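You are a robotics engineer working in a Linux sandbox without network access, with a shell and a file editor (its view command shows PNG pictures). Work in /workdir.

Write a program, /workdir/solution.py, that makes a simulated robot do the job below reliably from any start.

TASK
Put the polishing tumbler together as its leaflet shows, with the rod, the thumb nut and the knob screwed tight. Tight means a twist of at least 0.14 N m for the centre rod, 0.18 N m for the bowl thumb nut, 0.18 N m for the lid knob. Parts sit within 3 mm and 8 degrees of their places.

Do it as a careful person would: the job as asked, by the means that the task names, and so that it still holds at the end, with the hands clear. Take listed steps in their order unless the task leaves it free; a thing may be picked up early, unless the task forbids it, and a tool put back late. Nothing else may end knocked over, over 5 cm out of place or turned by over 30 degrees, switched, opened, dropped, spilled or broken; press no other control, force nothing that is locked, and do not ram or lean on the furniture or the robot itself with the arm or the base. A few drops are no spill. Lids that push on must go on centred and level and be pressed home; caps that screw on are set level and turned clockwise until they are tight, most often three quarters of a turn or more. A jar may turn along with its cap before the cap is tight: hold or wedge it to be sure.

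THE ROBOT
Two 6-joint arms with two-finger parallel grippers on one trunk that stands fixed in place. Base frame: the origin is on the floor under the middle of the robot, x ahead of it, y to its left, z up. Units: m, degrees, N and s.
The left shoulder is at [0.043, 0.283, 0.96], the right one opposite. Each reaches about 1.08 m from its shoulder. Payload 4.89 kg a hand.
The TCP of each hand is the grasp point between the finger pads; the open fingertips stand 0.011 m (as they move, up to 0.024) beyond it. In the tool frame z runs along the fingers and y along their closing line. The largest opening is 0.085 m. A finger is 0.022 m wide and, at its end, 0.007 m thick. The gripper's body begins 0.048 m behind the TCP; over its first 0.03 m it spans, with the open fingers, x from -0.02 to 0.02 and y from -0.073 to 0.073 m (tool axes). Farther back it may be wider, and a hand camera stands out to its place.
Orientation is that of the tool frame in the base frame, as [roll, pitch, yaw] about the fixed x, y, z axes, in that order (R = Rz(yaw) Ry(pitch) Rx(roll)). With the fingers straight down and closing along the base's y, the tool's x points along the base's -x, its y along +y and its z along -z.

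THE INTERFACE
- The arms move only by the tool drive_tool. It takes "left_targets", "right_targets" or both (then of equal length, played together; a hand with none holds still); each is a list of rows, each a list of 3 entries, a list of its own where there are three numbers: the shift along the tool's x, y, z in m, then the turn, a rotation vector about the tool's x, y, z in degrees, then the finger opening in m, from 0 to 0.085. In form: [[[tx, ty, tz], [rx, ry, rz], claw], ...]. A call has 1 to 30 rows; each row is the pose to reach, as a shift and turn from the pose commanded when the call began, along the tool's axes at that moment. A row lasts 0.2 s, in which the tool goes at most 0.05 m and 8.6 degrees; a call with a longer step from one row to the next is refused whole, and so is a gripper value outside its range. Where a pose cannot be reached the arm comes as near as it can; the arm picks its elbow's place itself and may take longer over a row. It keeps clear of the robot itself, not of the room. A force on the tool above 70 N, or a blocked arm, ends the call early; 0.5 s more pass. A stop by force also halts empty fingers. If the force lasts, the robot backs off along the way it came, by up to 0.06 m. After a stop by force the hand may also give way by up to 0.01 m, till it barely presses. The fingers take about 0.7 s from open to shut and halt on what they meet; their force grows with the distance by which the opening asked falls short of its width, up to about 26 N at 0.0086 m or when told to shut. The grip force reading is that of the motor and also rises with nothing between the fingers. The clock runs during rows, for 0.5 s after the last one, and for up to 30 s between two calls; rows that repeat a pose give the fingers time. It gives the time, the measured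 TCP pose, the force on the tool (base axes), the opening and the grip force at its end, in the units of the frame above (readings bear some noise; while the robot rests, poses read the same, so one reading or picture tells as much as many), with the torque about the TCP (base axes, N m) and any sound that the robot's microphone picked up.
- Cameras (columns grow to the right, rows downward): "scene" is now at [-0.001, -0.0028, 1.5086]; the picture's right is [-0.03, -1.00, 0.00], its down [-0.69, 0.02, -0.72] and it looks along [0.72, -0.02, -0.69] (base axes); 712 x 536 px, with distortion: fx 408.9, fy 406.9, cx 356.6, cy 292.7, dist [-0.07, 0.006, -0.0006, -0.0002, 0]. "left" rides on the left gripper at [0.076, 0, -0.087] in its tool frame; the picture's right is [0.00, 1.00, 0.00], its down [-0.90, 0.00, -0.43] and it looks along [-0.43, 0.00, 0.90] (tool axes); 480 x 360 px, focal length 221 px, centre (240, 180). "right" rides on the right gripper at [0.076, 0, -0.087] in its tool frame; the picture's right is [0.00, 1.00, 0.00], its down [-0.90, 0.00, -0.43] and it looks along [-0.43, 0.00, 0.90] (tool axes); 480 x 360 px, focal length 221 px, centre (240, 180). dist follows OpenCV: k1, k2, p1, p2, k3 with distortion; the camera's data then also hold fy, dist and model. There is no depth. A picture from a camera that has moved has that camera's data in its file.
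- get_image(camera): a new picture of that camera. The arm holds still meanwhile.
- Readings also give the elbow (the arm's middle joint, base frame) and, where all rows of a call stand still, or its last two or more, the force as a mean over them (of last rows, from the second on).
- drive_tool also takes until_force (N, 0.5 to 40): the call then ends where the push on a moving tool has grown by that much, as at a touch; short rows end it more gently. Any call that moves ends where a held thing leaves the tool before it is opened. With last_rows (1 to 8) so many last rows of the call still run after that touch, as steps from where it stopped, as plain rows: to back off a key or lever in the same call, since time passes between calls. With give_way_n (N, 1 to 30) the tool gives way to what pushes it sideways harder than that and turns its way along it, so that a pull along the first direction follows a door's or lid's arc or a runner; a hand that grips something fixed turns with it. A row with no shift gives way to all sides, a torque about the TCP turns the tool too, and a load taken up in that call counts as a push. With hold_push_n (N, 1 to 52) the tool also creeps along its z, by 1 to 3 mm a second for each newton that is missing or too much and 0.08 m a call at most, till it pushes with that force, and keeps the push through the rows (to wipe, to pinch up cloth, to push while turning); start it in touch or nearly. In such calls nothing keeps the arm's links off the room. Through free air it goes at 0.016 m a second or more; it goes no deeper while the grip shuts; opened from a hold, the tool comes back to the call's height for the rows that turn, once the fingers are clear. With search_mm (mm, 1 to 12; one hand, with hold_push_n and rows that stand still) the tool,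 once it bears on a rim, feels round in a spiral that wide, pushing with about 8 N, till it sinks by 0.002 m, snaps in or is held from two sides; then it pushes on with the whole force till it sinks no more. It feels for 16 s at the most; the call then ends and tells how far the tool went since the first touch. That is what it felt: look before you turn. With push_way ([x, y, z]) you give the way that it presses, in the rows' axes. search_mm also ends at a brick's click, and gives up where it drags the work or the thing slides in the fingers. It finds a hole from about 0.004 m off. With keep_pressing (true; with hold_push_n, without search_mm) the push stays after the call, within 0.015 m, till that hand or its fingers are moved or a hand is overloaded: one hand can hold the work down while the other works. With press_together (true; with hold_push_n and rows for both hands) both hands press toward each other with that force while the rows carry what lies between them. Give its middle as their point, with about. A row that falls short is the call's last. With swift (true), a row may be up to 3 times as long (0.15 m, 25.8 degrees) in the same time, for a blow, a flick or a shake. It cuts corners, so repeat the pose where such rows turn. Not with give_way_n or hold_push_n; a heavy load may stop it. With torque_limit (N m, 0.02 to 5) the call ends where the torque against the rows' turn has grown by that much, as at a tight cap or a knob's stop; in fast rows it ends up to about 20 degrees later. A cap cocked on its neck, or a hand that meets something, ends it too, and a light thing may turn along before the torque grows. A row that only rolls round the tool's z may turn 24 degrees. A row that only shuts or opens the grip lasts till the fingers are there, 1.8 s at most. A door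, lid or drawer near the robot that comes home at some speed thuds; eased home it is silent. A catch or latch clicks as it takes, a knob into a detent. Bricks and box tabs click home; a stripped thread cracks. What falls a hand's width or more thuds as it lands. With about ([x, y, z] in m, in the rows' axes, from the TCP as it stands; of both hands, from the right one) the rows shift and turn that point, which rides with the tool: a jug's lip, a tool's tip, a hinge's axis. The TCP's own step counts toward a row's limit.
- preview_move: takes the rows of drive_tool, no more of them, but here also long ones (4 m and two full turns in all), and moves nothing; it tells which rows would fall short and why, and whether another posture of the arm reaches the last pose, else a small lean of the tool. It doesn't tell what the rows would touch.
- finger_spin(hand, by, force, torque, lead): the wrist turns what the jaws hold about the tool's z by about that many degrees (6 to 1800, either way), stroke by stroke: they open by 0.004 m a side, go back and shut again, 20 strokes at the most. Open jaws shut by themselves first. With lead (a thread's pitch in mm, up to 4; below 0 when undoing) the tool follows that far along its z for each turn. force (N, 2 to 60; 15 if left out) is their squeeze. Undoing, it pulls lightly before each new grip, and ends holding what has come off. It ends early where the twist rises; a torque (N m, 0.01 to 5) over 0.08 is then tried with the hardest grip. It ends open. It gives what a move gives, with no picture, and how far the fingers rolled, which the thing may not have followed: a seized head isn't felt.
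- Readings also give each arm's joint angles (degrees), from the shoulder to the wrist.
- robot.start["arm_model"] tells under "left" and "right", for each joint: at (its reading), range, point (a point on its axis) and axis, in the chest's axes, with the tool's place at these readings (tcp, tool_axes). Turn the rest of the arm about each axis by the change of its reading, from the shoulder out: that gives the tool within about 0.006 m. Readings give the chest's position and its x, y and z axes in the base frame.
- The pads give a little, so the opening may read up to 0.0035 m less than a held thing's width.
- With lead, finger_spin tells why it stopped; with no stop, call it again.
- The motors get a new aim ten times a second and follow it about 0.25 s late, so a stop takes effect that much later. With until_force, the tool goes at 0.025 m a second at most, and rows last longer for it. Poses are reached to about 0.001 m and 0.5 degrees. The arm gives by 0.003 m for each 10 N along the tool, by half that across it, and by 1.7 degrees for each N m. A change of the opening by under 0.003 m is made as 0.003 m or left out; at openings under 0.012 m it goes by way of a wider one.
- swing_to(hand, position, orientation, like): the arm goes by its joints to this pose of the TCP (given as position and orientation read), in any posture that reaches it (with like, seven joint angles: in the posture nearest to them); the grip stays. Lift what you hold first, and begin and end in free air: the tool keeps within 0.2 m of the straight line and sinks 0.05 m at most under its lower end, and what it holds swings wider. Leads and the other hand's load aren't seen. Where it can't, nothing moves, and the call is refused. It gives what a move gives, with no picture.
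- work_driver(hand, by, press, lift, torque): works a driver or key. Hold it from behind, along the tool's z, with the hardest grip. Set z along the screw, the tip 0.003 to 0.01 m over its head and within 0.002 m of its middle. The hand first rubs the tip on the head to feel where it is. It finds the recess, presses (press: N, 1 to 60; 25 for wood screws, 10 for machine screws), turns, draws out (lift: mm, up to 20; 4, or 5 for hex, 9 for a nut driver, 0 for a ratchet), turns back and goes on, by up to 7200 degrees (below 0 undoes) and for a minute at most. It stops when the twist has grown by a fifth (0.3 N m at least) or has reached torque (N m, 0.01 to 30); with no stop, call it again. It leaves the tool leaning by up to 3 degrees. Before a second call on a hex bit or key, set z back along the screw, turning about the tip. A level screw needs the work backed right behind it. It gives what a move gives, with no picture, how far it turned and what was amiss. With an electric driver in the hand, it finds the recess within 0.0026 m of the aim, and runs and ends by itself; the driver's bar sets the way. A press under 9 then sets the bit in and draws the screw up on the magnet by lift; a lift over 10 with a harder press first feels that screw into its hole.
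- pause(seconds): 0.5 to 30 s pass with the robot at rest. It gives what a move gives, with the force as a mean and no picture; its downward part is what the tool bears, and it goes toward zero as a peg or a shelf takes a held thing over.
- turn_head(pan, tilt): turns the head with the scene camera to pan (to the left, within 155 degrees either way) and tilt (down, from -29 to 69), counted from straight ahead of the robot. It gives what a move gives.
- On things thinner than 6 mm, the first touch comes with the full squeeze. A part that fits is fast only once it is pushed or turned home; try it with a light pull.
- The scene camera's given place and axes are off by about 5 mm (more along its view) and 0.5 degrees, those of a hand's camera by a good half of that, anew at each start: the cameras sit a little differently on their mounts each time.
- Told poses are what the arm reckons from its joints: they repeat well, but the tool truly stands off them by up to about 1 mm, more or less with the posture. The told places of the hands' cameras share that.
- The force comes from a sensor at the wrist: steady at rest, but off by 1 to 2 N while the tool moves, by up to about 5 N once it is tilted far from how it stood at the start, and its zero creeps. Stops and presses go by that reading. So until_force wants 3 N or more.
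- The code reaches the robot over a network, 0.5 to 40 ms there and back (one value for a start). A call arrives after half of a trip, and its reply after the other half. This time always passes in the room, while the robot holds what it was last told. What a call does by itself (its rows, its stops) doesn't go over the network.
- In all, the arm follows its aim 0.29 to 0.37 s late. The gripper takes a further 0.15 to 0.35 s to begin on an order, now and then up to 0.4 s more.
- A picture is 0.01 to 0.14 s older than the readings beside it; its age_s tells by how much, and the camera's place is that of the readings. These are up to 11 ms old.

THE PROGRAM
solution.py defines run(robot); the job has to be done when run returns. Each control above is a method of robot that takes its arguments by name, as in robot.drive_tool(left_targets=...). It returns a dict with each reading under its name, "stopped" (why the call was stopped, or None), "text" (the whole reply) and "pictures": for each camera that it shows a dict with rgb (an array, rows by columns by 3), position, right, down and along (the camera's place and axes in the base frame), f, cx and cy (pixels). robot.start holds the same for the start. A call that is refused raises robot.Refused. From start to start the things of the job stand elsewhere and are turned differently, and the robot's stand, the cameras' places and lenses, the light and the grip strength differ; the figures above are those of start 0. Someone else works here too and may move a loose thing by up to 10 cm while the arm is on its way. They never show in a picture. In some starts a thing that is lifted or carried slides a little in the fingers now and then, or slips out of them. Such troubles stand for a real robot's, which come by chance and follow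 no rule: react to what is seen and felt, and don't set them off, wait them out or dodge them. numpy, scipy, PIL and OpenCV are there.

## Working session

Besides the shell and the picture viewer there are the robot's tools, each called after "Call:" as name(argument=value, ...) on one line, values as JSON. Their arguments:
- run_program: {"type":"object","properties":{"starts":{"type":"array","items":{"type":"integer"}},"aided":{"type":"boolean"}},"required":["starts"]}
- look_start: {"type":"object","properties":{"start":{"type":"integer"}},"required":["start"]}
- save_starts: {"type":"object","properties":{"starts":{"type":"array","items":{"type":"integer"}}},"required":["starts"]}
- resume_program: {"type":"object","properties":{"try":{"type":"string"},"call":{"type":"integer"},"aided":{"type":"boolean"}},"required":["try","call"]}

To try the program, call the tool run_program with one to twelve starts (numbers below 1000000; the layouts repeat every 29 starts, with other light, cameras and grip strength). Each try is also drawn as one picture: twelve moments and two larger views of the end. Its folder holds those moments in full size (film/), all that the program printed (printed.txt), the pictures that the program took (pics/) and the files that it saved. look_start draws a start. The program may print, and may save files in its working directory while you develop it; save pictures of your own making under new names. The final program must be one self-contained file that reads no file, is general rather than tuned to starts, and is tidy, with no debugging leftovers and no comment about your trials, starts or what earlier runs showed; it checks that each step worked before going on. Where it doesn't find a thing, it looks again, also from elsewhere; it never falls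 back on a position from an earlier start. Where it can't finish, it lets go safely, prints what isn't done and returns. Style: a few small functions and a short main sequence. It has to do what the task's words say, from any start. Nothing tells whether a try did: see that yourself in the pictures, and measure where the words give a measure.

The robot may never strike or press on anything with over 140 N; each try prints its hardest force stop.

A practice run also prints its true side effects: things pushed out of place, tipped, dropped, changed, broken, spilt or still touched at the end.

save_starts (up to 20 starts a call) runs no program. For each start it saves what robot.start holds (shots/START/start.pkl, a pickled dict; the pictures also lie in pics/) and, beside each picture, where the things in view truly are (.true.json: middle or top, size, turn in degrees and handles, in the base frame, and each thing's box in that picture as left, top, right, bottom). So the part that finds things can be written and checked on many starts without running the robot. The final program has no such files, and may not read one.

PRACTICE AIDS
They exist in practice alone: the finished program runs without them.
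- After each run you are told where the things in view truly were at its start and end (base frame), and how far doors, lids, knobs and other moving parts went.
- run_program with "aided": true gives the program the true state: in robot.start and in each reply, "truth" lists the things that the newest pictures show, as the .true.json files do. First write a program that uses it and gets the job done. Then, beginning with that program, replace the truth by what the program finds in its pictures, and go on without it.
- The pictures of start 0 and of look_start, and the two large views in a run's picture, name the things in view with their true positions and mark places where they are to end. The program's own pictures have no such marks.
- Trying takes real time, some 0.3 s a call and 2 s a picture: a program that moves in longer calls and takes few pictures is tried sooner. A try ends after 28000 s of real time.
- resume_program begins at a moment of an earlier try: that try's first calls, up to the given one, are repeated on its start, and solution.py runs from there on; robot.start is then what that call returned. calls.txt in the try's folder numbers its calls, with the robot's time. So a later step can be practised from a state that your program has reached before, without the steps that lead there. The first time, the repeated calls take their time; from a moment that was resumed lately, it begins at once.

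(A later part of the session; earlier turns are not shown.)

Call:
run_program(starts=[810015,810016,810017,810018,810019,810020,810021,810022,810023,810024,810025,810026])

```text
start 810015: the program ran to its end; ended at 1426 s after 446 calls; force stops 0; side effects: none; picture: runs/044_start810015/film.png
truly, at the start (base frame, m): tumbler base middle [0.871, -0.045, 0.771], turned -88.0 degrees; coil spring middle [0.73, 0.095, 0.763], turned -90.0 degrees; coil spring middle [0.813, 0.072, 0.763], turned 32.0 degrees; coil spring middle [0.714, 0.042, 0.755], turned -31.0 degrees; coil spring middle [0.91, 0.095, 0.763], turned -90.0 degrees; motor plate middle [0.915, 0.22, 0.792], turned -90.0 degrees; rubber cushion middle [0.745, 0.22, 0.762], turned -90.0 degrees; tumbler bowl middle [0.925, -0.28, 0.783], turned -90.0 degrees; tumbler lid middle [0.745, -0.28, 0.76], turned -90.0 degrees; lid washer middle [0.705, -0.425, 0.758], turned -90.0 degrees; centre rod middle [1.073, -0.466, 0.749], turned -101.0 degrees; bowl thumb nut middle [0.857, -0.392, 0.755], turned 142.0 degrees; lid knob middle [0.811, -0.476, 0.753], turned -33.0 degrees; bowl board middle [0.835, -0.33, 0.754], turned -90.0 degrees; spring board middle [0.83, 0.18, 0.752], turned -90.0 degrees
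truly, at the end (base frame, m): tumbler base middle [0.852, -0.05, 0.771], turned -87.0 degrees; coil spring middle [0.814, -0.014, 0.805], turned -147.0 degrees; motor plate middle [0.852, -0.05, 0.814], turned -87.0 degrees; tumbler bowl middle [0.853, -0.05, 0.864], turned -73.0 degrees; tumbler lid middle [0.852, -0.05, 0.905], turned -73.0 degrees; centre rod middle [0.852, -0.05, 0.892], turned 124.0 degrees; bowl thumb nut middle [0.852, -0.05, 0.888], turned 66.0 degrees; lid knob middle [0.852, -0.05, 0.932], turned 113.0 degrees

start 810016: the program ran to its end; ended at 1363 s after 410 calls; force stops 0; side effects: none; picture: runs/044_start810016/film.png
truly, at the start (base frame, m): tumbler base middle [0.781, -0.032, 0.771], turned -103.0 degrees; coil spring middle [0.654, 0.129, 0.763], turned 106.0 degrees; coil spring middle [0.841, 0.083, 0.748], turned 179.0 degrees; coil spring middle [0.633, 0.095, 0.755], turned -85.0 degrees; coil spring middle [0.801, 0.384, 0.748], turned 2.0 degrees; motor plate middle [0.865, 0.27, 0.792], turned -90.0 degrees; rubber cushion middle [0.695, 0.27, 0.762], turned -90.0 degrees; tumbler bowl middle [0.85, -0.247, 0.783], turned -180.0 degrees; tumbler lid middle [0.68, -0.248, 0.76], turned -86.0 degrees; lid washer middle [0.65, -0.395, 0.758], turned -86.0 degrees; centre rod middle [1.036, -0.31, 0.752], turned 29.0 degrees; bowl thumb nut middle [0.836, -0.391, 0.755], turned 41.0 degrees; lid knob middle [0.754, -0.41, 0.757], turned 152.0 degrees; bowl board middle [0.773, -0.292, 0.754], turned -86.0 degrees; spring board middle [0.78, 0.23, 0.752], turned -90.0 degrees
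truly, at the end (base frame, m): tumbler base middle [0.781, -0.032, 0.771], turned -103.0 degrees; coil spring middle [0.737, -0.06, 0.805], turned 57.0 degrees; coil spring middle [0.753, 0.013, 0.805], turned -156.0 degrees; motor plate middle [0.781, -0.031, 0.814], turned -101.0 degrees; rubber cushion middle [0.781, -0.03, 0.827], turned -116.0 degrees; tumbler bowl middle [0.781, -0.032, 0.864], turned -161.0 degrees; tumbler lid middle [0.781, -0.032, 0.905], turned -69.0 degrees; lid knob middle [0.781, -0.031, 0.932], turned 40.0 degrees

start 810017: the program ran to its end; ended at 1407 s after 430 calls; force stops 0; side effects: none; picture: runs/044_start810017/film.png
truly, at the start (base frame, m): tumbler base middle [0.826, -0.082, 0.771], turned -92.0 degrees; coil spring middle [0.857, 0.031, 0.748], turned 179.0 degrees; coil spring middle [0.645, 0.09, 0.763], turned -115.0 degrees; coil spring middle [0.784, 0.073, 0.763], turned -2.0 degrees; coil spring middle [0.736, 0.095, 0.763], turned -47.0 degrees; motor plate middle [0.876, 0.222, 0.792], turned -91.0 degrees; rubber cushion middle [0.706, 0.223, 0.762], turned -91.0 degrees; tumbler bowl middle [0.875, -0.289, 0.783], turned -91.0 degrees; tumbler lid middle [0.662, -0.286, 0.76], turned 20.0 degrees; lid washer middle [0.654, -0.431, 0.758], turned -91.0 degrees; centre rod middle [1.005, -0.451, 0.753], turned -125.0 degrees; bowl thumb nut middle [0.861, -0.437, 0.755], turned -107.0 degrees; lid knob middle [0.734, -0.432, 0.757], turned -91.0 degrees; spring board middle [0.791, 0.182, 0.752], turned -91.0 degrees; bowl board middle [0.785, -0.338, 0.754], turned -91.0 degrees
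truly, at the end (base frame, m): tumbler base middle [0.826, -0.082, 0.771], turned -92.0 degrees; coil spring middle [0.788, -0.117, 0.805], turned -139.0 degrees; coil spring middle [0.791, -0.043, 0.805], turned 18.0 degrees; motor plate middle [0.826, -0.082, 0.814], turned -93.0 degrees; rubber cushion middle [0.813, -0.018, 0.827], turned -110.0 degrees; tumbler bowl middle [0.826, -0.081, 0.863], turned -81.0 degrees; tumbler lid middle [0.826, -0.082, 0.904], turned 31.0 degrees; centre rod middle [0.826, -0.082, 0.892], turned -147.0 degrees; lid knob middle [0.826, -0.082, 0.932], turned 10.0 degrees
cushion: no hand gets at the cushion

start 810018: the program ran to its end; ended at 1366 s after 413 calls; force stops 0; side effects: none; picture: runs/044_start810018/film.png
truly, at the start (base frame, m): tumbler base middle [0.807, -0.02, 0.771], turned -85.0 degrees; coil spring middle [0.632, 0.13, 0.763], turned -79.0 degrees; coil spring middle [0.691, 0.091, 0.748], turned 176.0 degrees; coil spring middle [0.786, 0.193, 0.763], turned -60.0 degrees; coil spring middle [0.83, 0.095, 0.748], turned 6.0 degrees; motor plate middle [0.871, 0.286, 0.792], turned -89.0 degrees; rubber cushion middle [0.701, 0.283, 0.762], turned -89.0 degrees; tumbler bowl middle [0.869, -0.242, 0.783], turned -89.0 degrees; tumbler lid middle [0.689, -0.247, 0.76], turned -89.0 degrees; lid washer middle [0.652, -0.392, 0.758], turned -89.0 degrees; centre rod middle [0.965, -0.347, 0.76], turned 18.0 degrees; bowl thumb nut middle [0.81, -0.364, 0.755], turned 137.0 degrees; lid knob middle [0.715, -0.418, 0.757], turned -58.0 degrees; bowl board middle [0.78, -0.294, 0.754], turned -89.0 degrees; spring board middle [0.787, 0.244, 0.752], turned -89.0 degrees
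truly, at the end (base frame, m): tumbler base middle [0.807, -0.021, 0.771], turned -85.0 degrees; coil spring middle [0.767, 0.013, 0.805], turned 136.0 degrees; coil spring middle [0.774, -0.061, 0.805], turned -22.0 degrees; motor plate middle [0.807, -0.021, 0.814], turned -83.0 degrees; rubber cushion middle [0.807, -0.022, 0.827], turned -113.0 degrees; tumbler bowl middle [0.807, -0.021, 0.864], turned -68.0 degrees; tumbler lid middle [0.807, -0.021, 0.905], turned -67.0 degrees; lid knob middle [0.807, -0.021, 0.932], turned -156.0 degrees

start 810019: the program ran to its end; ended at 1335 s after 406 calls; force stops 0; side effects: none; picture: runs/044_start810019/film.png
truly, at the start (base frame, m): tumbler base middle [0.854, -0.088, 0.771], turned -93.0 degrees; coil spring middle [0.769, 0.064, 0.748], turned -2.0 degrees; coil spring middle [0.739, 0.042, 0.755], turned 49.0 degrees; coil spring middle [0.872, 0.051, 0.755], turned 105.0 degrees; coil spring middle [0.681, 0.093, 0.763], turned 121.0 degrees; motor plate middle [0.91, 0.249, 0.792], turned -90.0 degrees; rubber cushion middle [0.74, 0.25, 0.762], turned -90.0 degrees; tumbler bowl middle [0.925, -0.28, 0.783], turned -90.0 degrees; tumbler lid middle [0.7, -0.305, 0.76], turned -10.0 degrees; lid washer middle [0.705, -0.425, 0.758], turned -90.0 degrees; centre rod middle [1.043, -0.43, 0.752], turned -70.0 degrees; bowl thumb nut middle [0.888, -0.452, 0.755], turned 47.0 degrees; lid knob middle [0.785, -0.425, 0.757], turned -90.0 degrees; spring board middle [0.824, 0.209, 0.752], turned -90.0 degrees
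truly, at the end (base frame, m): tumbler base middle [0.854, -0.088, 0.771], turned -93.0 degrees; coil spring middle [0.818, -0.05, 0.805], turned 65.0 degrees; coil spring middle [0.815, -0.124, 0.805], turned 105.0 degrees; motor plate middle [0.854, -0.088, 0.814], turned -91.0 degrees; rubber cushion middle [0.854, -0.087, 0.827], turned -109.0 degrees; tumbler bowl middle [0.854, -0.089, 0.864], turned -78.0 degrees; tumbler lid middle [0.854, -0.089, 0.905], turned 1.0 degrees; lid knob middle [0.854, -0.088, 0.932], turned 167.0 degrees

start 810020: the program ran to its end; ended at 1527 s after 489 calls; force stops 0; side effects: none; picture: runs/044_start810020/film.png
truly, at the start (base frame, m): tumbler base middle [0.806, -0.001, 0.771], turned -97.0 degrees; coil spring middle [0.658, 0.09, 0.748], turned -174.0 degrees; coil spring middle [0.821, 0.189, 0.763], turned -80.0 degrees; coil spring middle [0.822, 0.144, 0.763], turned 46.0 degrees; coil spring middle [0.712, 0.144, 0.763], turned 76.0 degrees; motor plate middle [0.874, 0.293, 0.792], turned -85.0 degrees; rubber cushion middle [0.705, 0.278, 0.762], turned -85.0 degrees; tumbler bowl middle [0.875, -0.23, 0.783], turned -90.0 degrees; tumbler lid middle [0.695, -0.23, 0.76], turned -90.0 degrees; lid washer middle [0.655, -0.375, 0.758], turned -90.0 degrees; centre rod middle [0.998, -0.318, 0.749], turned -81.0 degrees; bowl thumb nut middle [0.86, -0.344, 0.755], turned -67.0 degrees; lid knob middle [0.73, -0.424, 0.754], turned -12.0 degrees; bowl board middle [0.785, -0.28, 0.754], turned -90.0 degrees; spring board middle [0.793, 0.245, 0.752], turned -85.0 degrees
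truly, at the end (base frame, m): tumbler base middle [0.806, -0.001, 0.771], turned -97.0 degrees; coil spring middle [0.774, 0.041, 0.805], turned -163.0 degrees; coil spring middle [0.764, -0.032, 0.805], turned 88.0 degrees; coil spring middle [0.848, 0.031, 0.805], turned 52.0 degrees; motor plate middle [0.806, -0.001, 0.814], turned -97.0 degrees; rubber cushion middle [0.805, -0.001, 0.827], turned -106.0 degrees; tumbler bowl middle [0.806, -0.001, 0.864], turned -67.0 degrees; tumbler lid middle [0.806, -0.001, 0.905], turned -67.0 degrees; lid knob middle [0.806, -0.001, 0.932], turned -51.0 degrees
spring: the fingers missed the spring

start 810021: the program ran to its end; ended at 1841 s after 634 calls; force stops 0; side effects: none; picture: runs/044_start810021/film.png
truly, at the start (base frame, m): tumbler base middle [0.834, -0.035, 0.771], turned -98.0 degrees; coil spring middle [0.694, 0.093, 0.755], turned 92.0 degrees; coil spring middle [0.649, 0.133, 0.763], turned 69.0 degrees; coil spring middle [0.79, 0.147, 0.763], turned -104.0 degrees; coil spring middle [0.838, 0.127, 0.763], turned 110.0 degrees; motor plate middle [0.866, 0.287, 0.792], turned -90.0 degrees; rubber cushion middle [0.696, 0.286, 0.762], turned -90.0 degrees; tumbler bowl middle [0.875, -0.23, 0.783], turned -90.0 degrees; tumbler lid middle [0.695, -0.23, 0.76], turned -90.0 degrees; lid washer middle [0.655, -0.375, 0.758], turned -90.0 degrees; centre rod middle [0.972, -0.365, 0.76], turned 2.0 degrees; bowl thumb nut middle [0.864, -0.422, 0.751], turned 165.0 degrees; lid knob middle [0.713, -0.36, 0.757], turned 8.0 degrees; bowl board middle [0.785, -0.28, 0.754], turned -90.0 degrees; spring board middle [0.781, 0.246, 0.752], turned -90.0 degrees
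truly, at the end (base frame, m): tumbler base middle [0.834, -0.034, 0.771], turned -99.0 degrees; coil spring middle [0.792, -0.066, 0.805], turned 48.0 degrees; coil spring middle [0.803, 0.008, 0.805], turned 78.0 degrees; motor plate middle [0.834, -0.035, 0.814], turned 172.0 degrees; tumbler bowl middle [0.835, -0.035, 0.864], turned -69.0 degrees; tumbler lid middle [0.834, -0.035, 0.905], turned -68.0 degrees; centre rod middle [0.834, -0.035, 0.892], turned 156.0 degrees; bowl thumb nut middle [0.834, -0.035, 0.888], turned 83.0 degrees; lid knob middle [0.834, -0.035, 0.932], turned -111.0 degrees
spring: stopped in row 4 (right hand): the held thing left the tool; the commanded pose is now the measured one
motor plate: the motor plate did not go home
thumb nut: stopped in row 5 (right hand): the held thing left the tool; the commanded pose is now the measured one
thumb nut: the thumb nut did not go home

start 810022: the program ran to its end; ended at 1372 s after 419 calls; force stops 0; side effects: none; picture: runs/044_start810022/film.png
truly, at the start (base frame, m): tumbler base middle [0.81, -0.072, 0.771], turned -78.0 degrees; coil spring middle [0.836, 0.071, 0.763], turned 116.0 degrees; coil spring middle [0.79, 0.133, 0.763], turned 75.0 degrees; coil spring middle [0.636, 0.082, 0.763], turned 25.0 degrees; coil spring middle [0.767, 0.036, 0.748], turned 1.0 degrees; motor plate middle [0.864, 0.23, 0.792], turned -86.0 degrees; rubber cushion middle [0.694, 0.217, 0.762], turned -86.0 degrees; tumbler bowl middle [0.875, -0.28, 0.783], turned -90.0 degrees; tumbler lid middle [0.653, -0.288, 0.76], turned 120.0 degrees; lid washer middle [0.655, -0.425, 0.758], turned -90.0 degrees; centre rod middle [0.94, -0.393, 0.757], turned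 134.0 degrees; bowl thumb nut middle [0.842, -0.414, 0.755], turned 11.0 degrees; lid knob middle [0.778, -0.475, 0.753], turned -18.0 degrees; bowl board middle [0.785, -0.33, 0.754], turned -90.0 degrees; spring board middle [0.782, 0.184, 0.752], turned -86.0 degrees
truly, at the end (base frame, m): tumbler base middle [0.81, -0.072, 0.771], turned -78.0 degrees; coil spring middle [0.766, -0.044, 0.805], turned 46.0 degrees; motor plate middle [0.81, -0.072, 0.814], turned -77.0 degrees; tumbler bowl middle [0.81, -0.072, 0.864], turned -78.0 degrees; tumbler lid middle [0.81, -0.072, 0.905], turned 132.0 degrees; bowl thumb nut middle [0.81, -0.072, 0.888], turned -56.0 degrees; lid knob middle [0.81, -0.072, 0.932], turned -54.0 degrees

start 810023: the program ran to its end; ended at 2236 s after 814 calls; force stops 0; side effects: none; picture: runs/044_start810023/film.png
truly, at the start (base frame, m): tumbler base middle [0.818, -0.022, 0.771], turned -101.0 degrees; coil spring middle [0.794, 0.109, 0.763], turned 15.0 degrees; coil spring middle [0.647, 0.093, 0.755], turned 138.0 degrees; coil spring middle [0.838, 0.123, 0.763], turned 39.0 degrees; coil spring middle [0.697, 0.11, 0.763], turned -93.0 degrees; motor plate middle [0.865, 0.27, 0.792], turned -90.0 degrees; rubber cushion middle [0.695, 0.27, 0.762], turned -90.0 degrees; tumbler bowl middle [0.872, -0.244, 0.783], turned -91.0 degrees; tumbler lid middle [0.692, -0.24, 0.76], turned -91.0 degrees; lid washer middle [0.649, -0.385, 0.758], turned -91.0 degrees; centre rod middle [0.919, -0.365, 0.76], turned 76.0 degrees; bowl thumb nut middle [0.835, -0.421, 0.755], turned 9.0 degrees; lid knob middle [0.729, -0.386, 0.757], turned -91.0 degrees; bowl board middle [0.781,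 -0.292, 0.754], turned -91.0 degrees; spring board middle [0.78, 0.23, 0.752], turned -90.0 degrees
truly, at the end (base frame, m): tumbler base middle [0.818, -0.021, 0.771], turned -101.0 degrees; coil spring middle [0.775, -0.051, 0.805], turned -104.0 degrees; motor plate middle [0.818, -0.022, 0.814], turned -99.0 degrees; tumbler bowl middle [0.818, -0.02, 0.864], turned -73.0 degrees; tumbler lid middle [0.818, -0.021, 0.905], turned -72.0 degrees; lid washer middle [0.818, -0.021, 0.92], turned -46.0 degrees; centre rod middle [0.818, -0.022, 0.892], turned 156.0 degrees; lid knob middle [0.818, -0.022, 0.932], turned -135.0 degrees
spring: the fingers missed the spring
lid: stopped in row 3 (right hand): the held thing left the tool; the commanded pose is now the measured one
lid: stopped in row 8 (right hand): the held thing left the tool; the commanded pose is now the measured one
lid: stopped in row 7 (right hand): the held thing left the tool; the commanded pose is now the measured one
knob: stopped in row 4 (right hand): the held thing left the tool; the commanded pose is now the measured one
knob: the knob did not go home
knob: stopped in row 7 (right hand): the held thing left the tool; the commanded pose is now the measured one
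knob: stopped in row 13 (right hand): the held thing left the tool; the commanded pose is now the measured one

start 810024: the program ran to its end; ended at 1810 s after 579 calls; force stops 0; side effects: none; picture: runs/044_start810024/film.png
truly, at the start (base frame, m): tumbler base middle [0.846, -0.02, 0.771], turned -96.0 degrees; coil spring middle [0.81, 0.108, 0.748], turned 179.0 degrees; coil spring middle [0.653, 0.141, 0.763], turned 155.0 degrees; coil spring middle [0.84, 0.105, 0.748], turned -1.0 degrees; coil spring middle [0.766, 0.096, 0.755], turned -142.0 degrees; motor plate middle [0.881, 0.293, 0.792], turned -91.0 degrees; rubber cushion middle [0.711, 0.295, 0.762], turned -91.0 degrees; tumbler bowl middle [0.872, -0.214, 0.783], turned -3.0 degrees; tumbler lid middle [0.689, -0.241, 0.76], turned -92.0 degrees; lid washer middle [0.645, -0.385, 0.758], turned -92.0 degrees; centre rod middle [1.056, -0.373, 0.749], turned -146.0 degrees; bowl thumb nut middle [0.811, -0.368, 0.755], turned -70.0 degrees; lid knob middle [0.748, -0.392, 0.757], turned -41.0 degrees; bowl board middle [0.778, -0.294, 0.754], turned -92.0 degrees; spring board middle [0.795, 0.254, 0.752], turned -91.0 degrees
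truly, at the end (base frame, m): tumbler base middle [0.838, -0.023, 0.771], turned -96.0 degrees; coil spring middle [0.797, -0.056, 0.805], turned 168.0 degrees; coil spring middle [0.806, 0.018, 0.805], turned 163.0 degrees; coil spring middle [0.879, 0.01, 0.805], turned -106.0 degrees; motor plate middle [0.838, -0.023, 0.814], turned -97.0 degrees; rubber cushion middle [0.851, -0.086, 0.827], turned 178.0 degrees; tumbler bowl middle [0.838, -0.023, 0.863], turned 17.0 degrees; tumbler lid middle [0.838, -0.023, 0.904], turned -73.0 degrees; lid knob middle [0.838, -0.023, 0.932], turned 72.0 degrees
cushion: stopped in row 9 (left hand): the held thing left the tool; the commanded pose is now the measured one
centre rod: stopped in row 5 (right hand): the held thing left the tool; the commanded pose is now the measured one
centre rod: stopped in row 4 (right hand): the held thing left the tool; the commanded pose is now the measured one

start 810025: the program ran to its end; ended at 1521 s after 489 calls; force stops 0; side effects: none; picture: runs/044_start810025/film.png
truly, at the start (base frame, m): tumbler base middle [0.885, -0.12, 0.771], turned -85.0 degrees; coil spring middle [0.809, 0.001, 0.755], turned 115.0 degrees; coil spring middle [0.877, 0.008, 0.748], turned 177.0 degrees; coil spring middle [0.826, 0.103, 0.763], turned -169.0 degrees; coil spring middle [0.828, 0.052, 0.763], turned 85.0 degrees; motor plate middle [0.917, 0.195, 0.792], turned -90.0 degrees; rubber cushion middle [0.747, 0.195, 0.762], turned -90.0 degrees; tumbler bowl middle [0.928, -0.306, 0.783], turned 180.0 degrees; tumbler lid middle [0.756, -0.368, 0.76], turned 1.0 degrees; lid washer middle [0.705, -0.475, 0.758], turned -90.0 degrees; centre rod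 middle [0.989, -0.493, 0.76], turned 159.0 degrees; bowl thumb nut middle [0.865, -0.521, 0.752], turned 118.0 degrees; lid knob middle [0.926, -0.489, 0.757], turned 157.0 degrees; bowl board middle [0.835, -0.38, 0.754], turned -90.0 degrees; spring board middle [0.832, 0.155, 0.752], turned -90.0 degrees
truly, at the end (base frame, m): tumbler base middle [0.885, -0.12, 0.771], turned -86.0 degrees; coil spring middle [0.845, -0.086, 0.805], turned 149.0 degrees; coil spring middle [0.851, -0.16, 0.805], turned 27.0 degrees; coil spring middle [0.919, -0.08, 0.805], turned 136.0 degrees; motor plate middle [0.885, -0.12, 0.814], turned -84.0 degrees; tumbler bowl middle [0.884, -0.12, 0.864], turned -177.0 degrees; tumbler lid middle [0.884, -0.12, 0.905], turned 5.0 degrees; lid knob middle [0.885, -0.12, 0.932], turned 33.0 degrees
spring: the fingers missed the spring
thumb nut: stopped in row 28 (right hand): the held thing left the tool; the commanded pose is now the measured one

start 810026: the program ran to its end; ended at 1347 s after 414 calls; force stops 0; side effects: none; picture: runs/044_start810026/film.png
truly, at the start (base frame, m): tumbler base middle [0.761, -0.049, 0.771], turned -89.0 degrees; coil spring middle [0.714, 0.13, 0.763], turned -23.0 degrees; coil spring middle [0.838, 0.092, 0.755], turned 92.0 degrees; coil spring middle [0.759, 0.138, 0.763], turned 179.0 degrees; coil spring middle [0.863, 0.169, 0.763], turned -86.0 degrees; motor plate middle [0.858, 0.294, 0.792], turned -86.0 degrees; rubber cushion middle [0.689, 0.281, 0.762], turned -86.0 degrees; tumbler bowl middle [0.875, -0.23, 0.783], turned -90.0 degrees; tumbler lid middle [0.695, -0.23, 0.76], turned -90.0 degrees; lid washer middle [0.655, -0.375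, 0.758], turned -90.0 degrees; centre rod middle [0.897, -0.336, 0.76], turned 41.0 degrees; bowl thumb nut middle [0.838, -0.397, 0.755], turned 123.0 degrees; lid knob middle [0.726, -0.35, 0.757], turned -25.0 degrees; spring board middle [0.777, 0.248, 0.752], turned -86.0 degrees; bowl board middle [0.785, -0.28, 0.754], turned -90.0 degrees
truly, at the end (base frame, m): tumbler base middle [0.761, -0.049, 0.771], turned -89.0 degrees; coil spring middle [0.725, -0.087, 0.805], turned 69.0 degrees; coil spring middle [0.723, -0.013, 0.805], turned -35.0 degrees; motor plate middle [0.761, -0.049, 0.814], turned -88.0 degrees; rubber cushion middle [0.76, -0.05, 0.827], turned -114.0 degrees; tumbler bowl middle [0.761, -0.049, 0.864], turned -74.0 degrees; tumbler lid middle [0.761, -0.049, 0.905], turned -74.0 degrees; lid knob middle [0.761, -0.049, 0.932], turned -137.0 degrees
```

```bash
cd /workdir; ls; ls dev; ls -d */044_* 2>/dev/null | head -20; wc -l dev/main.py; diff dev/main.py solution.py && echo same; sed -n 1,420p dev/main.py
```

```text
dev
pics
runs
shots
solution.py
start0
cache_010_start0.pkl
cache_010_start2.pkl
cache_010_start3.pkl
cache_010_start8.pkl
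cache_014_start11.pkl
cache_014_start12.pkl
cache_014_start13.pkl
cache_014_start15.pkl
cache_014_start29.pkl
cache_014_start4.pkl
cache_014_start5.pkl
cache_014_start6.pkl
cache_014_start7.pkl
cache_014_start9.pkl
cache_020_start29.pkl
cache_020_start33.pkl
cache_020_start39.pkl
cache_020_start41.pkl
cache_020_start42.pkl
cache_024_start58.pkl
cache_024_start59.pkl
cache_024_start60.pkl
cache_024_start61.pkl
cache_024_start63.pkl
cache_024_start64.pkl
cache_024_start65.pkl
cache_024_start69.pkl
cache_024_start71.pkl
cache_024_start72.pkl
cache_024_start73.pkl
cache_028_start18.pkl
cache_028_start22.pkl
cache_028_start23.pkl
cache_028_start25.pkl
cal.pkl
collect.py
debug.py
e.py
e50.py
e51.py
e52.py
e53.py
e54.py
e55.py
e56.py
ed.py
exp1.py
exp2.py
exp3.py
exp4.py
firsts.pkl
lib0.py
logs.py
main.py
main_014.py
main_020.py
main_028.py
main_029.py
main_034.py
mc1.txt
mc2.txt
meas.py
mont.py
o1.txt
o2.txt
o3.txt
o4.txt
o5.txt
raw.py
rect.py
t1.py
t10.py
t11.py
t12.py
t13.py
t14.py
t15.py
t16.py
t17.py
t18.py
t19.py
t2.py
t20.py
t21.py
t22.py
t23.py
t24.py
t25.py
t26.py
t27.py
t28.py
t29.py
t3.py
t30.py
t31.py
t32.py
t33.py
t34.py
t35.py
t36.py
t37.py
t38.py
t39.py
t4.py
t40.py
t5.py
t50.py
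t51.py
t52.py
t53.py
t54.py
t55.py
t56.py
t57.py
t58.py
t59.py
t6.py
t60.py
t7.py
t8.py
t9.py
tints.pkl
vis.py
runs/044_start810015
runs/044_start810016
runs/044_start810017
runs/044_start810018
runs/044_start810019
runs/044_start810020
runs/044_start810021
runs/044_start810022
runs/044_start810023
runs/044_start810024
runs/044_start810025
runs/044_start810026
1235 dev/main.py
same
"""Put the polishing tumbler together in the order of its leaflet.

The parts are found with the hand cameras, set down by touch, and checked by feeling their height.
Lengths are in metres and angles in degrees; the parts' own sizes are in millimetres.
"""
from dataclasses import dataclass, replace
from itertools import product

import cv2
import numpy as np
from numpy.linalg import norm
from scipy.ndimage import binary_fill_holes, distance_transform_edt, gaussian_filter1d
from scipy.spatial.distance import cdist
from scipy.spatial.transform import Rotation

MM = 0.001
UP = np.array([0.0, 0.0, 1.0])
TABLE_TOP, TABLE_DEPTH, TABLE_WIDTH = 0.74, 0.77, 1.07
BOARD = 8 * MM
CELL = 2.5 * MM
WIDE_OPEN = 0.085
ATTEMPTS = 14


class Trouble(Exception):
    """A step did not go as it should, and is to be tried again."""


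class GiveUp(Exception):
    """A step cannot be finished."""


# ---------------------------------------------------------------- geometry

def unit(v):
    return v / np.maximum(norm(v, axis=-1, keepdims=True), 1e-9)


def rot(vector):
    return Rotation.from_rotvec(vector, degrees=True).as_matrix()


def rz(angle):
    return rot([0, 0, angle])


def heading(v):
    return np.degrees(np.arctan2(v[1], v[0]))


def tilt(axis):
    return heading([axis[2], norm(axis[:2])])


def lean(axis):
    """Rotation vector that takes the vertical to this axis."""
    return rz(heading(axis))[:, 1] * tilt(axis)


def line(start, end, step):
    """Evenly spaced points after the start, up to the end."""
    return np.linspace(start, end, int(norm(end - start) / step) + 2)[1:]


def circle(count):
    angles = np.arange(count) * 2 * np.pi / count
    return np.c_[np.cos(angles), np.sin(angles), np.zeros(count)]


def rings(sizes):
    """Points on circles round the z axis, each given by its radius and height in mm."""
    return np.vstack([radius * circle(48) + height * UP for radius, height in sizes]) * MM


def down(yaw, pitch=0):
    """Tool axes: fingers down, camera toward the yaw, fingertips swung that way by the pitch."""
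    return rz(yaw) @ rot([0, 180 - pitch, 0])


def fingertips(opening):
    """How far the fingertips stand beyond the TCP."""
    return 0.0242 - 0.0133 * ((opening - 0.012) / 0.073) ** 2


def tcp_for(point, axes, opening, lowest):
    """TCP that aims the fingers at a point, with their lowest corner at the given height."""
    beyond = (point[2] - lowest - 0.011 * abs(axes[2, 0])) / -axes[2, 2]
    return point + axes[:, 2] * (beyond - fingertips(opening))


def clearance(tcp, axes, opening, points):
    """Distance in mm from the points to a hand's fingers, body and camera, and from that camera to the boards."""
    tip, gap = fingertips(opening) / MM, opening / 2 / MM
    low, high = np.transpose([[(-11, gap - 7, tip - 20), (11, gap + 9, tip)],
                              [(-11, gap - 7, tip - 38), (11, gap + 15, tip - 20)],
                              [(-18, gap, -48), (18, gap + 35, tip - 38)],
                              [(-20, 12, -95), (20, 70, -48)],
                              [(40, 0, -125), (98, 30, -76)]], (1, 0, 2))
    local = (points[norm(points - tcp, axis=1) < 0.22] - tcp) @ axes / MM
    local[:, 1] = abs(local[:, 1])
    camera = (tcp[2] - TABLE_TOP) / MM + axes[2] @ (76, 0, -87) - 30 * abs(axes[2, 1]) - 28
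    boxes = norm(local[:, None] - np.clip(local[:, None], low, high), axis=2)
    barrel = np.hypot(*np.maximum([norm(local[:, :2], axis=1) - 41, local[:, 2] + 78], 0))
    return np.c_[boxes, barrel].min(initial=min(camera, 30))


# ---------------------------------------------------------------- the parts

@dataclass(frozen=True, eq=False)
class Kind:
    """A kind of part. Heights count from its foot, but those of the foot itself from the table."""
    name: str
    colour: str
    shape: list          # convex pieces of its outline, each a list of circles
    rims: list           # sharp circles inside the outline
    level: float         # height of its bulk
    height: float
    width: float = 0     # between the fingers
    grip: float = 0      # height of the fingertips
    face: float = 0      # top of the gripped section
    seat: float = 0      # height of the foot in the finished tumbler
    above: float = 0     # how far over its seat it is let go
    aside: float = 0     # distance of the grip from its axis
    torque: float = 0    # N m at which it counts as tight


BASE = Kind('base', 'white', [[(76.7, 0), (77.9, 12), (74.3, 30), (69.2, 50)]], [(27.7, 50.4)], 40, 62,
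            width=44, grip=38, face=50, aside=48.5)
SPRING = Kind('spring', 'steel', [[(7.7, 1), (7.7, 29)]], [], 15, 30,
              width=17, grip=14, face=30, seat=50)
PLATE = Kind('motor plate', 'black', [[(66, 50), (66, 55)], [(22, 0), (22, 50)], [(16, 55), (16, 77)]], [], 55, 89,
             width=32, grip=58, face=77, seat=30)
CUSHION = Kind('cushion', 'red', [[(46, 0), (46, 4)]], [(17.3, 4), (17.3, 0)], 2, 4,
               width=30, grip=-2, face=4, seat=85, above=30, aside=31)
ROD = Kind('centre rod', 'steel', [[(12.3, 0), (12.3, 27)], [(3.4, 27), (2.4, 89)]], [], 13, 89,
           width=25, grip=18, face=27, seat=107, above=8, torque=0.14)
BOWL = Kind('bowl', 'yellow', [[(51, 0), (72, 25), (75.3, 70)]], [(4.4, 52)], 65, 70,
            width=44, grip=40, face=52, seat=89)
NUT = Kind('thumb nut', 'yellow', [[(13.6, 5), (13.6, 13.5)], [(9, 0), (9, 4)]], [(4.1, 14), (4.1, 0), (9, 0)], 10, 14,
           width=27.6, grip=3, face=14, seat=141, above=7, torque=0.18)
LID = Kind('lid', 'smoke', [[(77, 7), (77, 9.3)]], [(3.4, 25)], 10, 25,
           width=39, grip=12, face=25, seat=153)
WASHER = Kind('washer', 'red', [[(13, 0.5), (13, 5)]], [], 2.5, 5,
              width=26, grip=0, face=5, seat=178)
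KNOB = Kind('knob', 'black', [[(16.8, 5), (16.8, 15), (13.7, 19)], [(11, 0), (11, 4)]],
            [(13.7, 19), (11, 0), (4, 0)], 12, 19, width=33.6, grip=4, face=19, seat=183, above=3, torque=0.18)
LEAFLET = [SPRING] * 4 + [PLATE, CUSHION, ROD, BOWL, NUT, LID, WASHER, KNOB]
LARGE = [BOWL, PLATE, BASE, LID, CUSHION]
SMALL = [WASHER, NUT, KNOB, ROD, SPRING]
REVERSIBLE = [SPRING, CUSHION, WASHER]
POSTS = 52 * MM * circle(4)
PITCH = 1.25


@dataclass(eq=False)
class Part:
    kind: Kind
    foot: np.ndarray
    axis: np.ndarray
    turn: float = 0      # of the base's posts or the plate's pins
    score: float = 0     # how well it fits the pictures
    felt: bool = False   # whether it is known by touch, as standing too high on its seat

    @property
    def axes(self):
        return rot(lean(self.axis)) @ rz(self.turn)

    @property
    def middle(self):
        return self.at(self.kind.level)

    @property
    def bottom(self):
        return self.points()[:, 2].min()

    @property
    def upright(self):
        return tilt(self.axis) < 1

    @property
    def toppled(self):
        return self.kind in SMALL and not self.upright

    def at(self, height):
        return self.foot + self.axis * height * MM

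    def place(self, points):
        return self.foot + points @ self.axes.T

    def points(self):
        kind = self.kind
        hub = [(kind.width / 2, kind.face), (3, kind.height), (3, 0.65 * kind.height)]
        return self.place(rings(sum(kind.shape, hub)))

    def pointing(self, axis):
        """The part turned about its middle."""
        return replace(self, foot=self.middle - axis * self.kind.level * MM, axis=axis)


# ---------------------------------------------------------------- seeing

def sample(image, pixels):
    return cv2.remap(image, pixels.astype(np.float32), None, cv2.INTER_LINEAR)


def project(picture, points, error=(0,) * 6):
    """Pixels of points; error is the shift (mm) and turn (0.1 degree) of the camera on its mount."""
    axes = np.transpose([picture['right'], picture['down'], picture['along']])
    local = ((points - picture['position']) @ axes - np.multiply(error[:3], MM)) @ rot(np.divide(error[3:], 10))
    flat = local[..., :2] / np.maximum(local[..., 2:], 0.01)
    spread = np.minimum((flat ** 2).sum(axis=-1, keepdims=True), 3)
    k1, k2 = picture.get('dist', (0, 0))[:2]
    focal = picture['f'], picture.get('fy', picture['f'])
    return flat * (1 + k1 * spread + k2 * spread ** 2) * focal + (picture['cx'] - 0.5, picture['cy'] - 0.5)


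def chroma(rgb, blur):
    """Logarithms of red and blue over green, and of green."""
    logs = np.log(cv2.GaussianBlur(rgb.astype(np.float32), (0, 0), blur) + 4)
    return logs[..., ::2] - logs[..., 1:2], logs[..., 1]


def table_tint(rgb):
    """The green of the table as this camera shows it: the greenest of the picture's dull colours."""
    hues, light = chroma(rgb, 1.4)
    hues = hues[(light > np.log(45)) & (rgb.max(axis=2) < 235)]
    warmth = hues @ (1, -1)
    hues = hues[abs(warmth - np.percentile(warmth, 22)) < 0.2]
    tint = np.median(hues[hues.sum(axis=1).argsort()[:len(hues) // 10]], axis=0)
    for spread in (0.06, 0.06, 0.05, 0.04):
        tint = np.median(hues[norm(hues - tint, axis=1) < spread], axis=0)
    return tint


def colour_maps(rgb, tint):
    """For each colour a picture that is 1 where it shows and -1 where it doesn't."""
    grain = np.median(abs(chroma(rgb, 0.7)[0] - chroma(rgb, 1.4)[0]))
    hues, light = chroma(rgb, max(0.7, 9 * grain ** 0.5))
    red, blue = np.moveaxis(hues - tint, 2, 0)
    grey = 0.64 * red + 0.77 * blue     # zero on both the table and the wooden boards
    ground = abs(grey) < 0.04
    grey -= np.median(grey[ground])
    glare = (light - 5.42) / 0.05
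    light = light - np.median((light - 1.2 * red)[ground])
    neutral = np.minimum((grey - 0.065) / 0.04, (0.3 - abs(red - 0.15)) / 0.05)
    warm = np.minimum((grey - 0.04) / 0.03, (red - blue) / 0.04)
    brown = np.minimum(0.09 - abs(grey + 0.03), red - 0.06) / 0.03
    overexposed = (rgb[..., 0] - 245.0) / 5
    tests = {'red': [(red - 0.6) / 0.2],
             'yellow': [(-0.17 - grey) / 0.1],
             'steel': [cv2.morphologyEx(neutral, cv2.MORPH_CLOSE, np.ones((3, 3)))],
             'black': [neutral, (-0.1 - light) / 0.2],
             'smoke': [(grey - 0.045) / 0.03, (blue - red + 0.02) / 0.04, (light + 0.2) / 0.1, -glare],
             'white': [np.maximum(warm, glare), (blue + 0.08) / 0.05, (light + 0.1) / 0.2],
             'green': [(0.06 - abs(grey)) / 0.03, (0.08 - abs(red + 0.01)) / 0.03, -glare],
             'wood': [np.maximum(brown, overexposed), (0.17 - abs(blue + 0.27)) / 0.03]}
    return {name: np.clip(np.min(test, axis=0), -1, 1).astype(np.float32) for name, test in tests.items()}


class View:
    """A picture from a hand's camera, taken with the fingers wide open."""

    def __init__(self, picture, arm):
        self.picture, self.arm = picture, arm
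        self.rgb = cv2.GaussianBlur(picture['rgb'].astype(np.float32), (0, 0), 0.7)
        self.maps = colour_maps(picture['rgb'], arm.tint)
        self.clear = np.ones(self.rgb.shape[:2], np.float32)
        self.clear[208:, :172] = self.clear[208:, 308:] = self.clear[320:] = 0

    def project(self, points):
        return project(self.picture, points, self.arm.mount)

    def hide(self, part):
        """Leave out the pixels of a part that is already accounted for."""
        for piece in part.kind.shape:
            hull = cv2.convexHull(self.project(part.place(rings(piece))).round().astype(np.int32))
            cv2.fillConvexPoly(self.clear, hull, 0)
            cv2.polylines(self.clear, [hull], True, 0, 7)


def top_view(views, colour, grid):
    """How strongly the views agree on a colour at the points of a grid."""
    total, weights = 0, 0.05
    for view in views:
        pixels = view.project(grid)
        weight = sample(view.clear, pixels) * (0.3 / norm(grid - view.picture['position'], axis=-1)) ** 4
        total, weights = total + weight * sample(view.maps[colour], pixels), weights + weight
    return (total / weights).astype(np.float32)


def best_match(kind, axes, height, views, grid, allowed):
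    """The place on the grid, and the one of the axes, where the part's plan fits its colour best."""
    seen = top_view(views, kind.colour, grid + height * UP)
    cells = np.transpose([grid[0, 1] - grid[0, 0], grid[1, 0] - grid[0, 0]]) / CELL ** 2
    pieces, matches = kind.shape if kind is ROD else kind.shape[:1], []
    for axis in axes:
        part = Part(kind, -axis * kind.level * MM, axis)
        pattern = 0
        for piece in pieces:
            hull = cv2.convexHull((part.place(rings(piece)) @ cells + 40).round().astype(np.int32))
            inside = cv2.fillConvexPoly(np.zeros((81, 81), np.float32), hull, 1)
            around = cv2.dilate(inside, np.ones((9, 9))) - cv2.dilate(inside, np.ones((3, 3)))
            for radius, _ in kind.rims if kind in (BASE, CUSHION) else ():
                cv2.circle(inside, (40, 40), int(radius * MM / CELL), -1, -1)
            pattern += inside / abs(inside).sum() - around / around.sum()
        score = cv2.filter2D(seen, -1, pattern) * allowed / (2 * len(pieces))
        foot = part.foot + grid.reshape(-1, 3)[score.argmax()] + height * UP
        matches.append(replace(part, foot=foot, score=score.max()))
    return max(matches, key=lambda match: match.score)


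def border(part, view, piece):
    """Points of a convex piece, in the part's frame, that lie on its border in a view; their pixels and normals."""
    pixels = view.project(part.place(piece))
    hull = cv2.convexHull(pixels.astype(np.float32), returnPoints=False)[:, 0]
    hull = np.r_[hull, hull[0]]
    sides = np.diff(pixels[hull], axis=0)
    way = np.r_[0, (norm(sides, axis=1) + 2).cumsum()]
    stops = np.linspace(0, way[-1], int(min(way[-1] / 4, 100)), endpoint=False)
    points = [np.interp(stops, way, column) for column in np.c_[piece, pixels][hull].T]
    return np.c_[np.transpose(points), unit(sides[np.searchsorted(way, stops, 'right') - 1, ::-1] * (1, -1))]


def outline(part, view, with_rims):
    """The same for the outline of a whole part."""
    kind = part.kind
    pieces = [rings(piece) for piece in kind.shape]
    if kind is ROD:     # the lower half of its socket mirrors the ground
        pieces[0] = pieces[0][part.place(pieces[0])[:, 2] > part.middle[2] - 2 * MM]
    borders, shown = [border(part, view, piece) for piece in pieces], []
    for own in borders:
        for other in [other for other in borders if other is not own]:
            own = own[((own[:, None, 3:5] - other[:, 3:5]) * other[:, 5:]).sum(axis=2).max(axis=1) > 1]
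        shown.append(own)
    from_above = (view.picture['position'] - part.middle) @ part.axis > 0
    for radius, height in kind.rims:
        if with_rims and from_above == (height > 0):
            own = border(part, view, rings([(radius, height)]))
            shown.append(own[(cdist(own[:, 3:5], np.vstack(shown)[:, 3:5]) > 3).all(axis=1)])
    return np.hsplit(np.vstack(shown), [3, 5])


def edges(part, view, reach):
    """Match the outline to the picture within reach pixels: by colour from afar, then by contrast."""
    sharp = reach < 5 and part.kind.colour != 'steel'
    points, pixels, normals = outline(part, view, sharp)
    steps = np.arange(-reach, reach + 0.1, 0.25)
    lines = pixels[:, None] + steps[:, None] * normals[:, None]
    clear = sample(view.clear, lines) > 0.99
    if sharp:
        strength = norm(gaussian_filter1d(sample(view.rgb, lines), 2, 1, order=1, mode='nearest'), axis=2) - 0.6
    else:
        strength = (sample(view.maps[part.kind.colour], lines) * clear).cumsum(axis=1)
    best = np.arange(len(lines)), strength.argmax(axis=1)
    visible = clear[:, len(steps) // 2]
    found = visible & np.roll(clear, -4, axis=1)[best] & (strength[best] > 0) & (abs(steps[best[1]]) <= reach - 1)
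    return view, points[found], normals[found], lines[best][found], visible.sum()


def fit(part, views, freedoms, far=(), calibrate=False):
    """Move a part along the first of x, y, z and two tilts till its outline lies on the views' edges."""
    def posed(x):
        if calibrate:
            views[0].arm.mount = x[5:]
        return replace(part, foot=part.foot + x[:3] * MM).pointing(part.axes @ rot([*x[3:5] * 4, 0]) @ UP)

    def misfit(x):
        moved = posed(x)
        return np.concatenate([((view.project(moved.place(points)) - pixels) * normals).sum(axis=1)
                               for view, points, normals, pixels, _ in matches])

    x, free = np.zeros(11), np.eye(11)[np.r_[np.arange(5) < freedoms, [calibrate] * 6]]
    prior = np.diag(free @ ([0.01, 0.01, 0.2, 2, 2] + [0.1] * 6))
    for reach in (*far, 12, 9, 7, 6, 5, 5, 4, 3.5, 3, 3, 2.5, 2.5):
        matches = [edges(posed(x), view, reach) for view in views]
        off = misfit(x)
        slopes = np.array([misfit(x + 0.1 * step) - off for step in free]) / 0.1
        weighted = slopes / (1 + (4 * off / reach) ** 2)
        x = x - np.linalg.solve(weighted @ slopes.T + prior, weighted @ off + prior @ free @ x) @ free
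    return replace(posed(x), score=np.exp(-misfit(x) ** 2 / 2).sum() / max(sum(m[-1] for m in matches), 60))


def find(kind, views, grid, allowed, height=None):
    """The best-fitting pose of a part that stands or, if it is a long one, lies."""
    fits = [fit(best_match(kind, [UP], height or max(kind.level + 6, 17) * MM, views, grid, allowed), views, 3)]
    if kind in (SPRING, ROD):
        fits.append(fit(best_match(kind, circle(60), height or 15 * MM, views, grid, allowed), views, 5))
    return max(fits, key=lambda part: part.score)


def merit(part, views):
    """The score of a pose, blended with how well the part's colour fills its outline and ends there."""
    steps = []
    for view in views:
        _, pixels, normals = outline(part, view, False)
        lines = pixels + np.multiply.outer((-3, 3), normals)
        inside, outside = sample(view.maps[part.kind.colour], lines)
        steps += list((inside - outside)[sample(view.clear, lines).all(axis=0)])
    return 0.6 * part.score + 0.15 * sum(steps) / max(len(steps), 1)


def any_way_up(part, views):
    """The part as it was found, unless it fits clearly better leaning, on its side or upside down."""
    axes = np.r_[[UP, -UP], *(unit(circle(8) + rise * UP) for rise in (1.6, 0.5, -0.5, -1.6))]
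    far = (40, 30, 20) if part.kind in LARGE else (16,)
    poses = sorted((fit(part.pointing(axis), views, 5, far) for axis in axes), key=lambda pose: merit(pose, views))
    other = max((fit(pose, views, 5) for pose in poses[-5:]), key=lambda pose: merit(pose, views))
    return other if other.score > part.score + (0.2 if part.kind is SPRING else 0.045) else part


def settle(part):
    """Take a part that is seen about level, or about on the table or a board, as being just so."""
    if part.kind in REVERSIBLE and part.axis[2] < 0:
        part = part.pointing(-part.axis)
    if tilt(part.axis) < (5 if part.kind in LARGE else 15):
        part = part.pointing(UP)
    if part.kind in (SPRING, ROD) and abs(part.axis[2]) * part.kind.height < 7:
        part = part.pointing(unit(part.axis * (1, 1, 0)))
    bias = 2.5 * MM * (part.kind is SPRING)     # its underside mirrors the ground
    gap = min((part.bottom - bias - TABLE_TOP - floor for floor in (0, BOARD)), key=abs)
```

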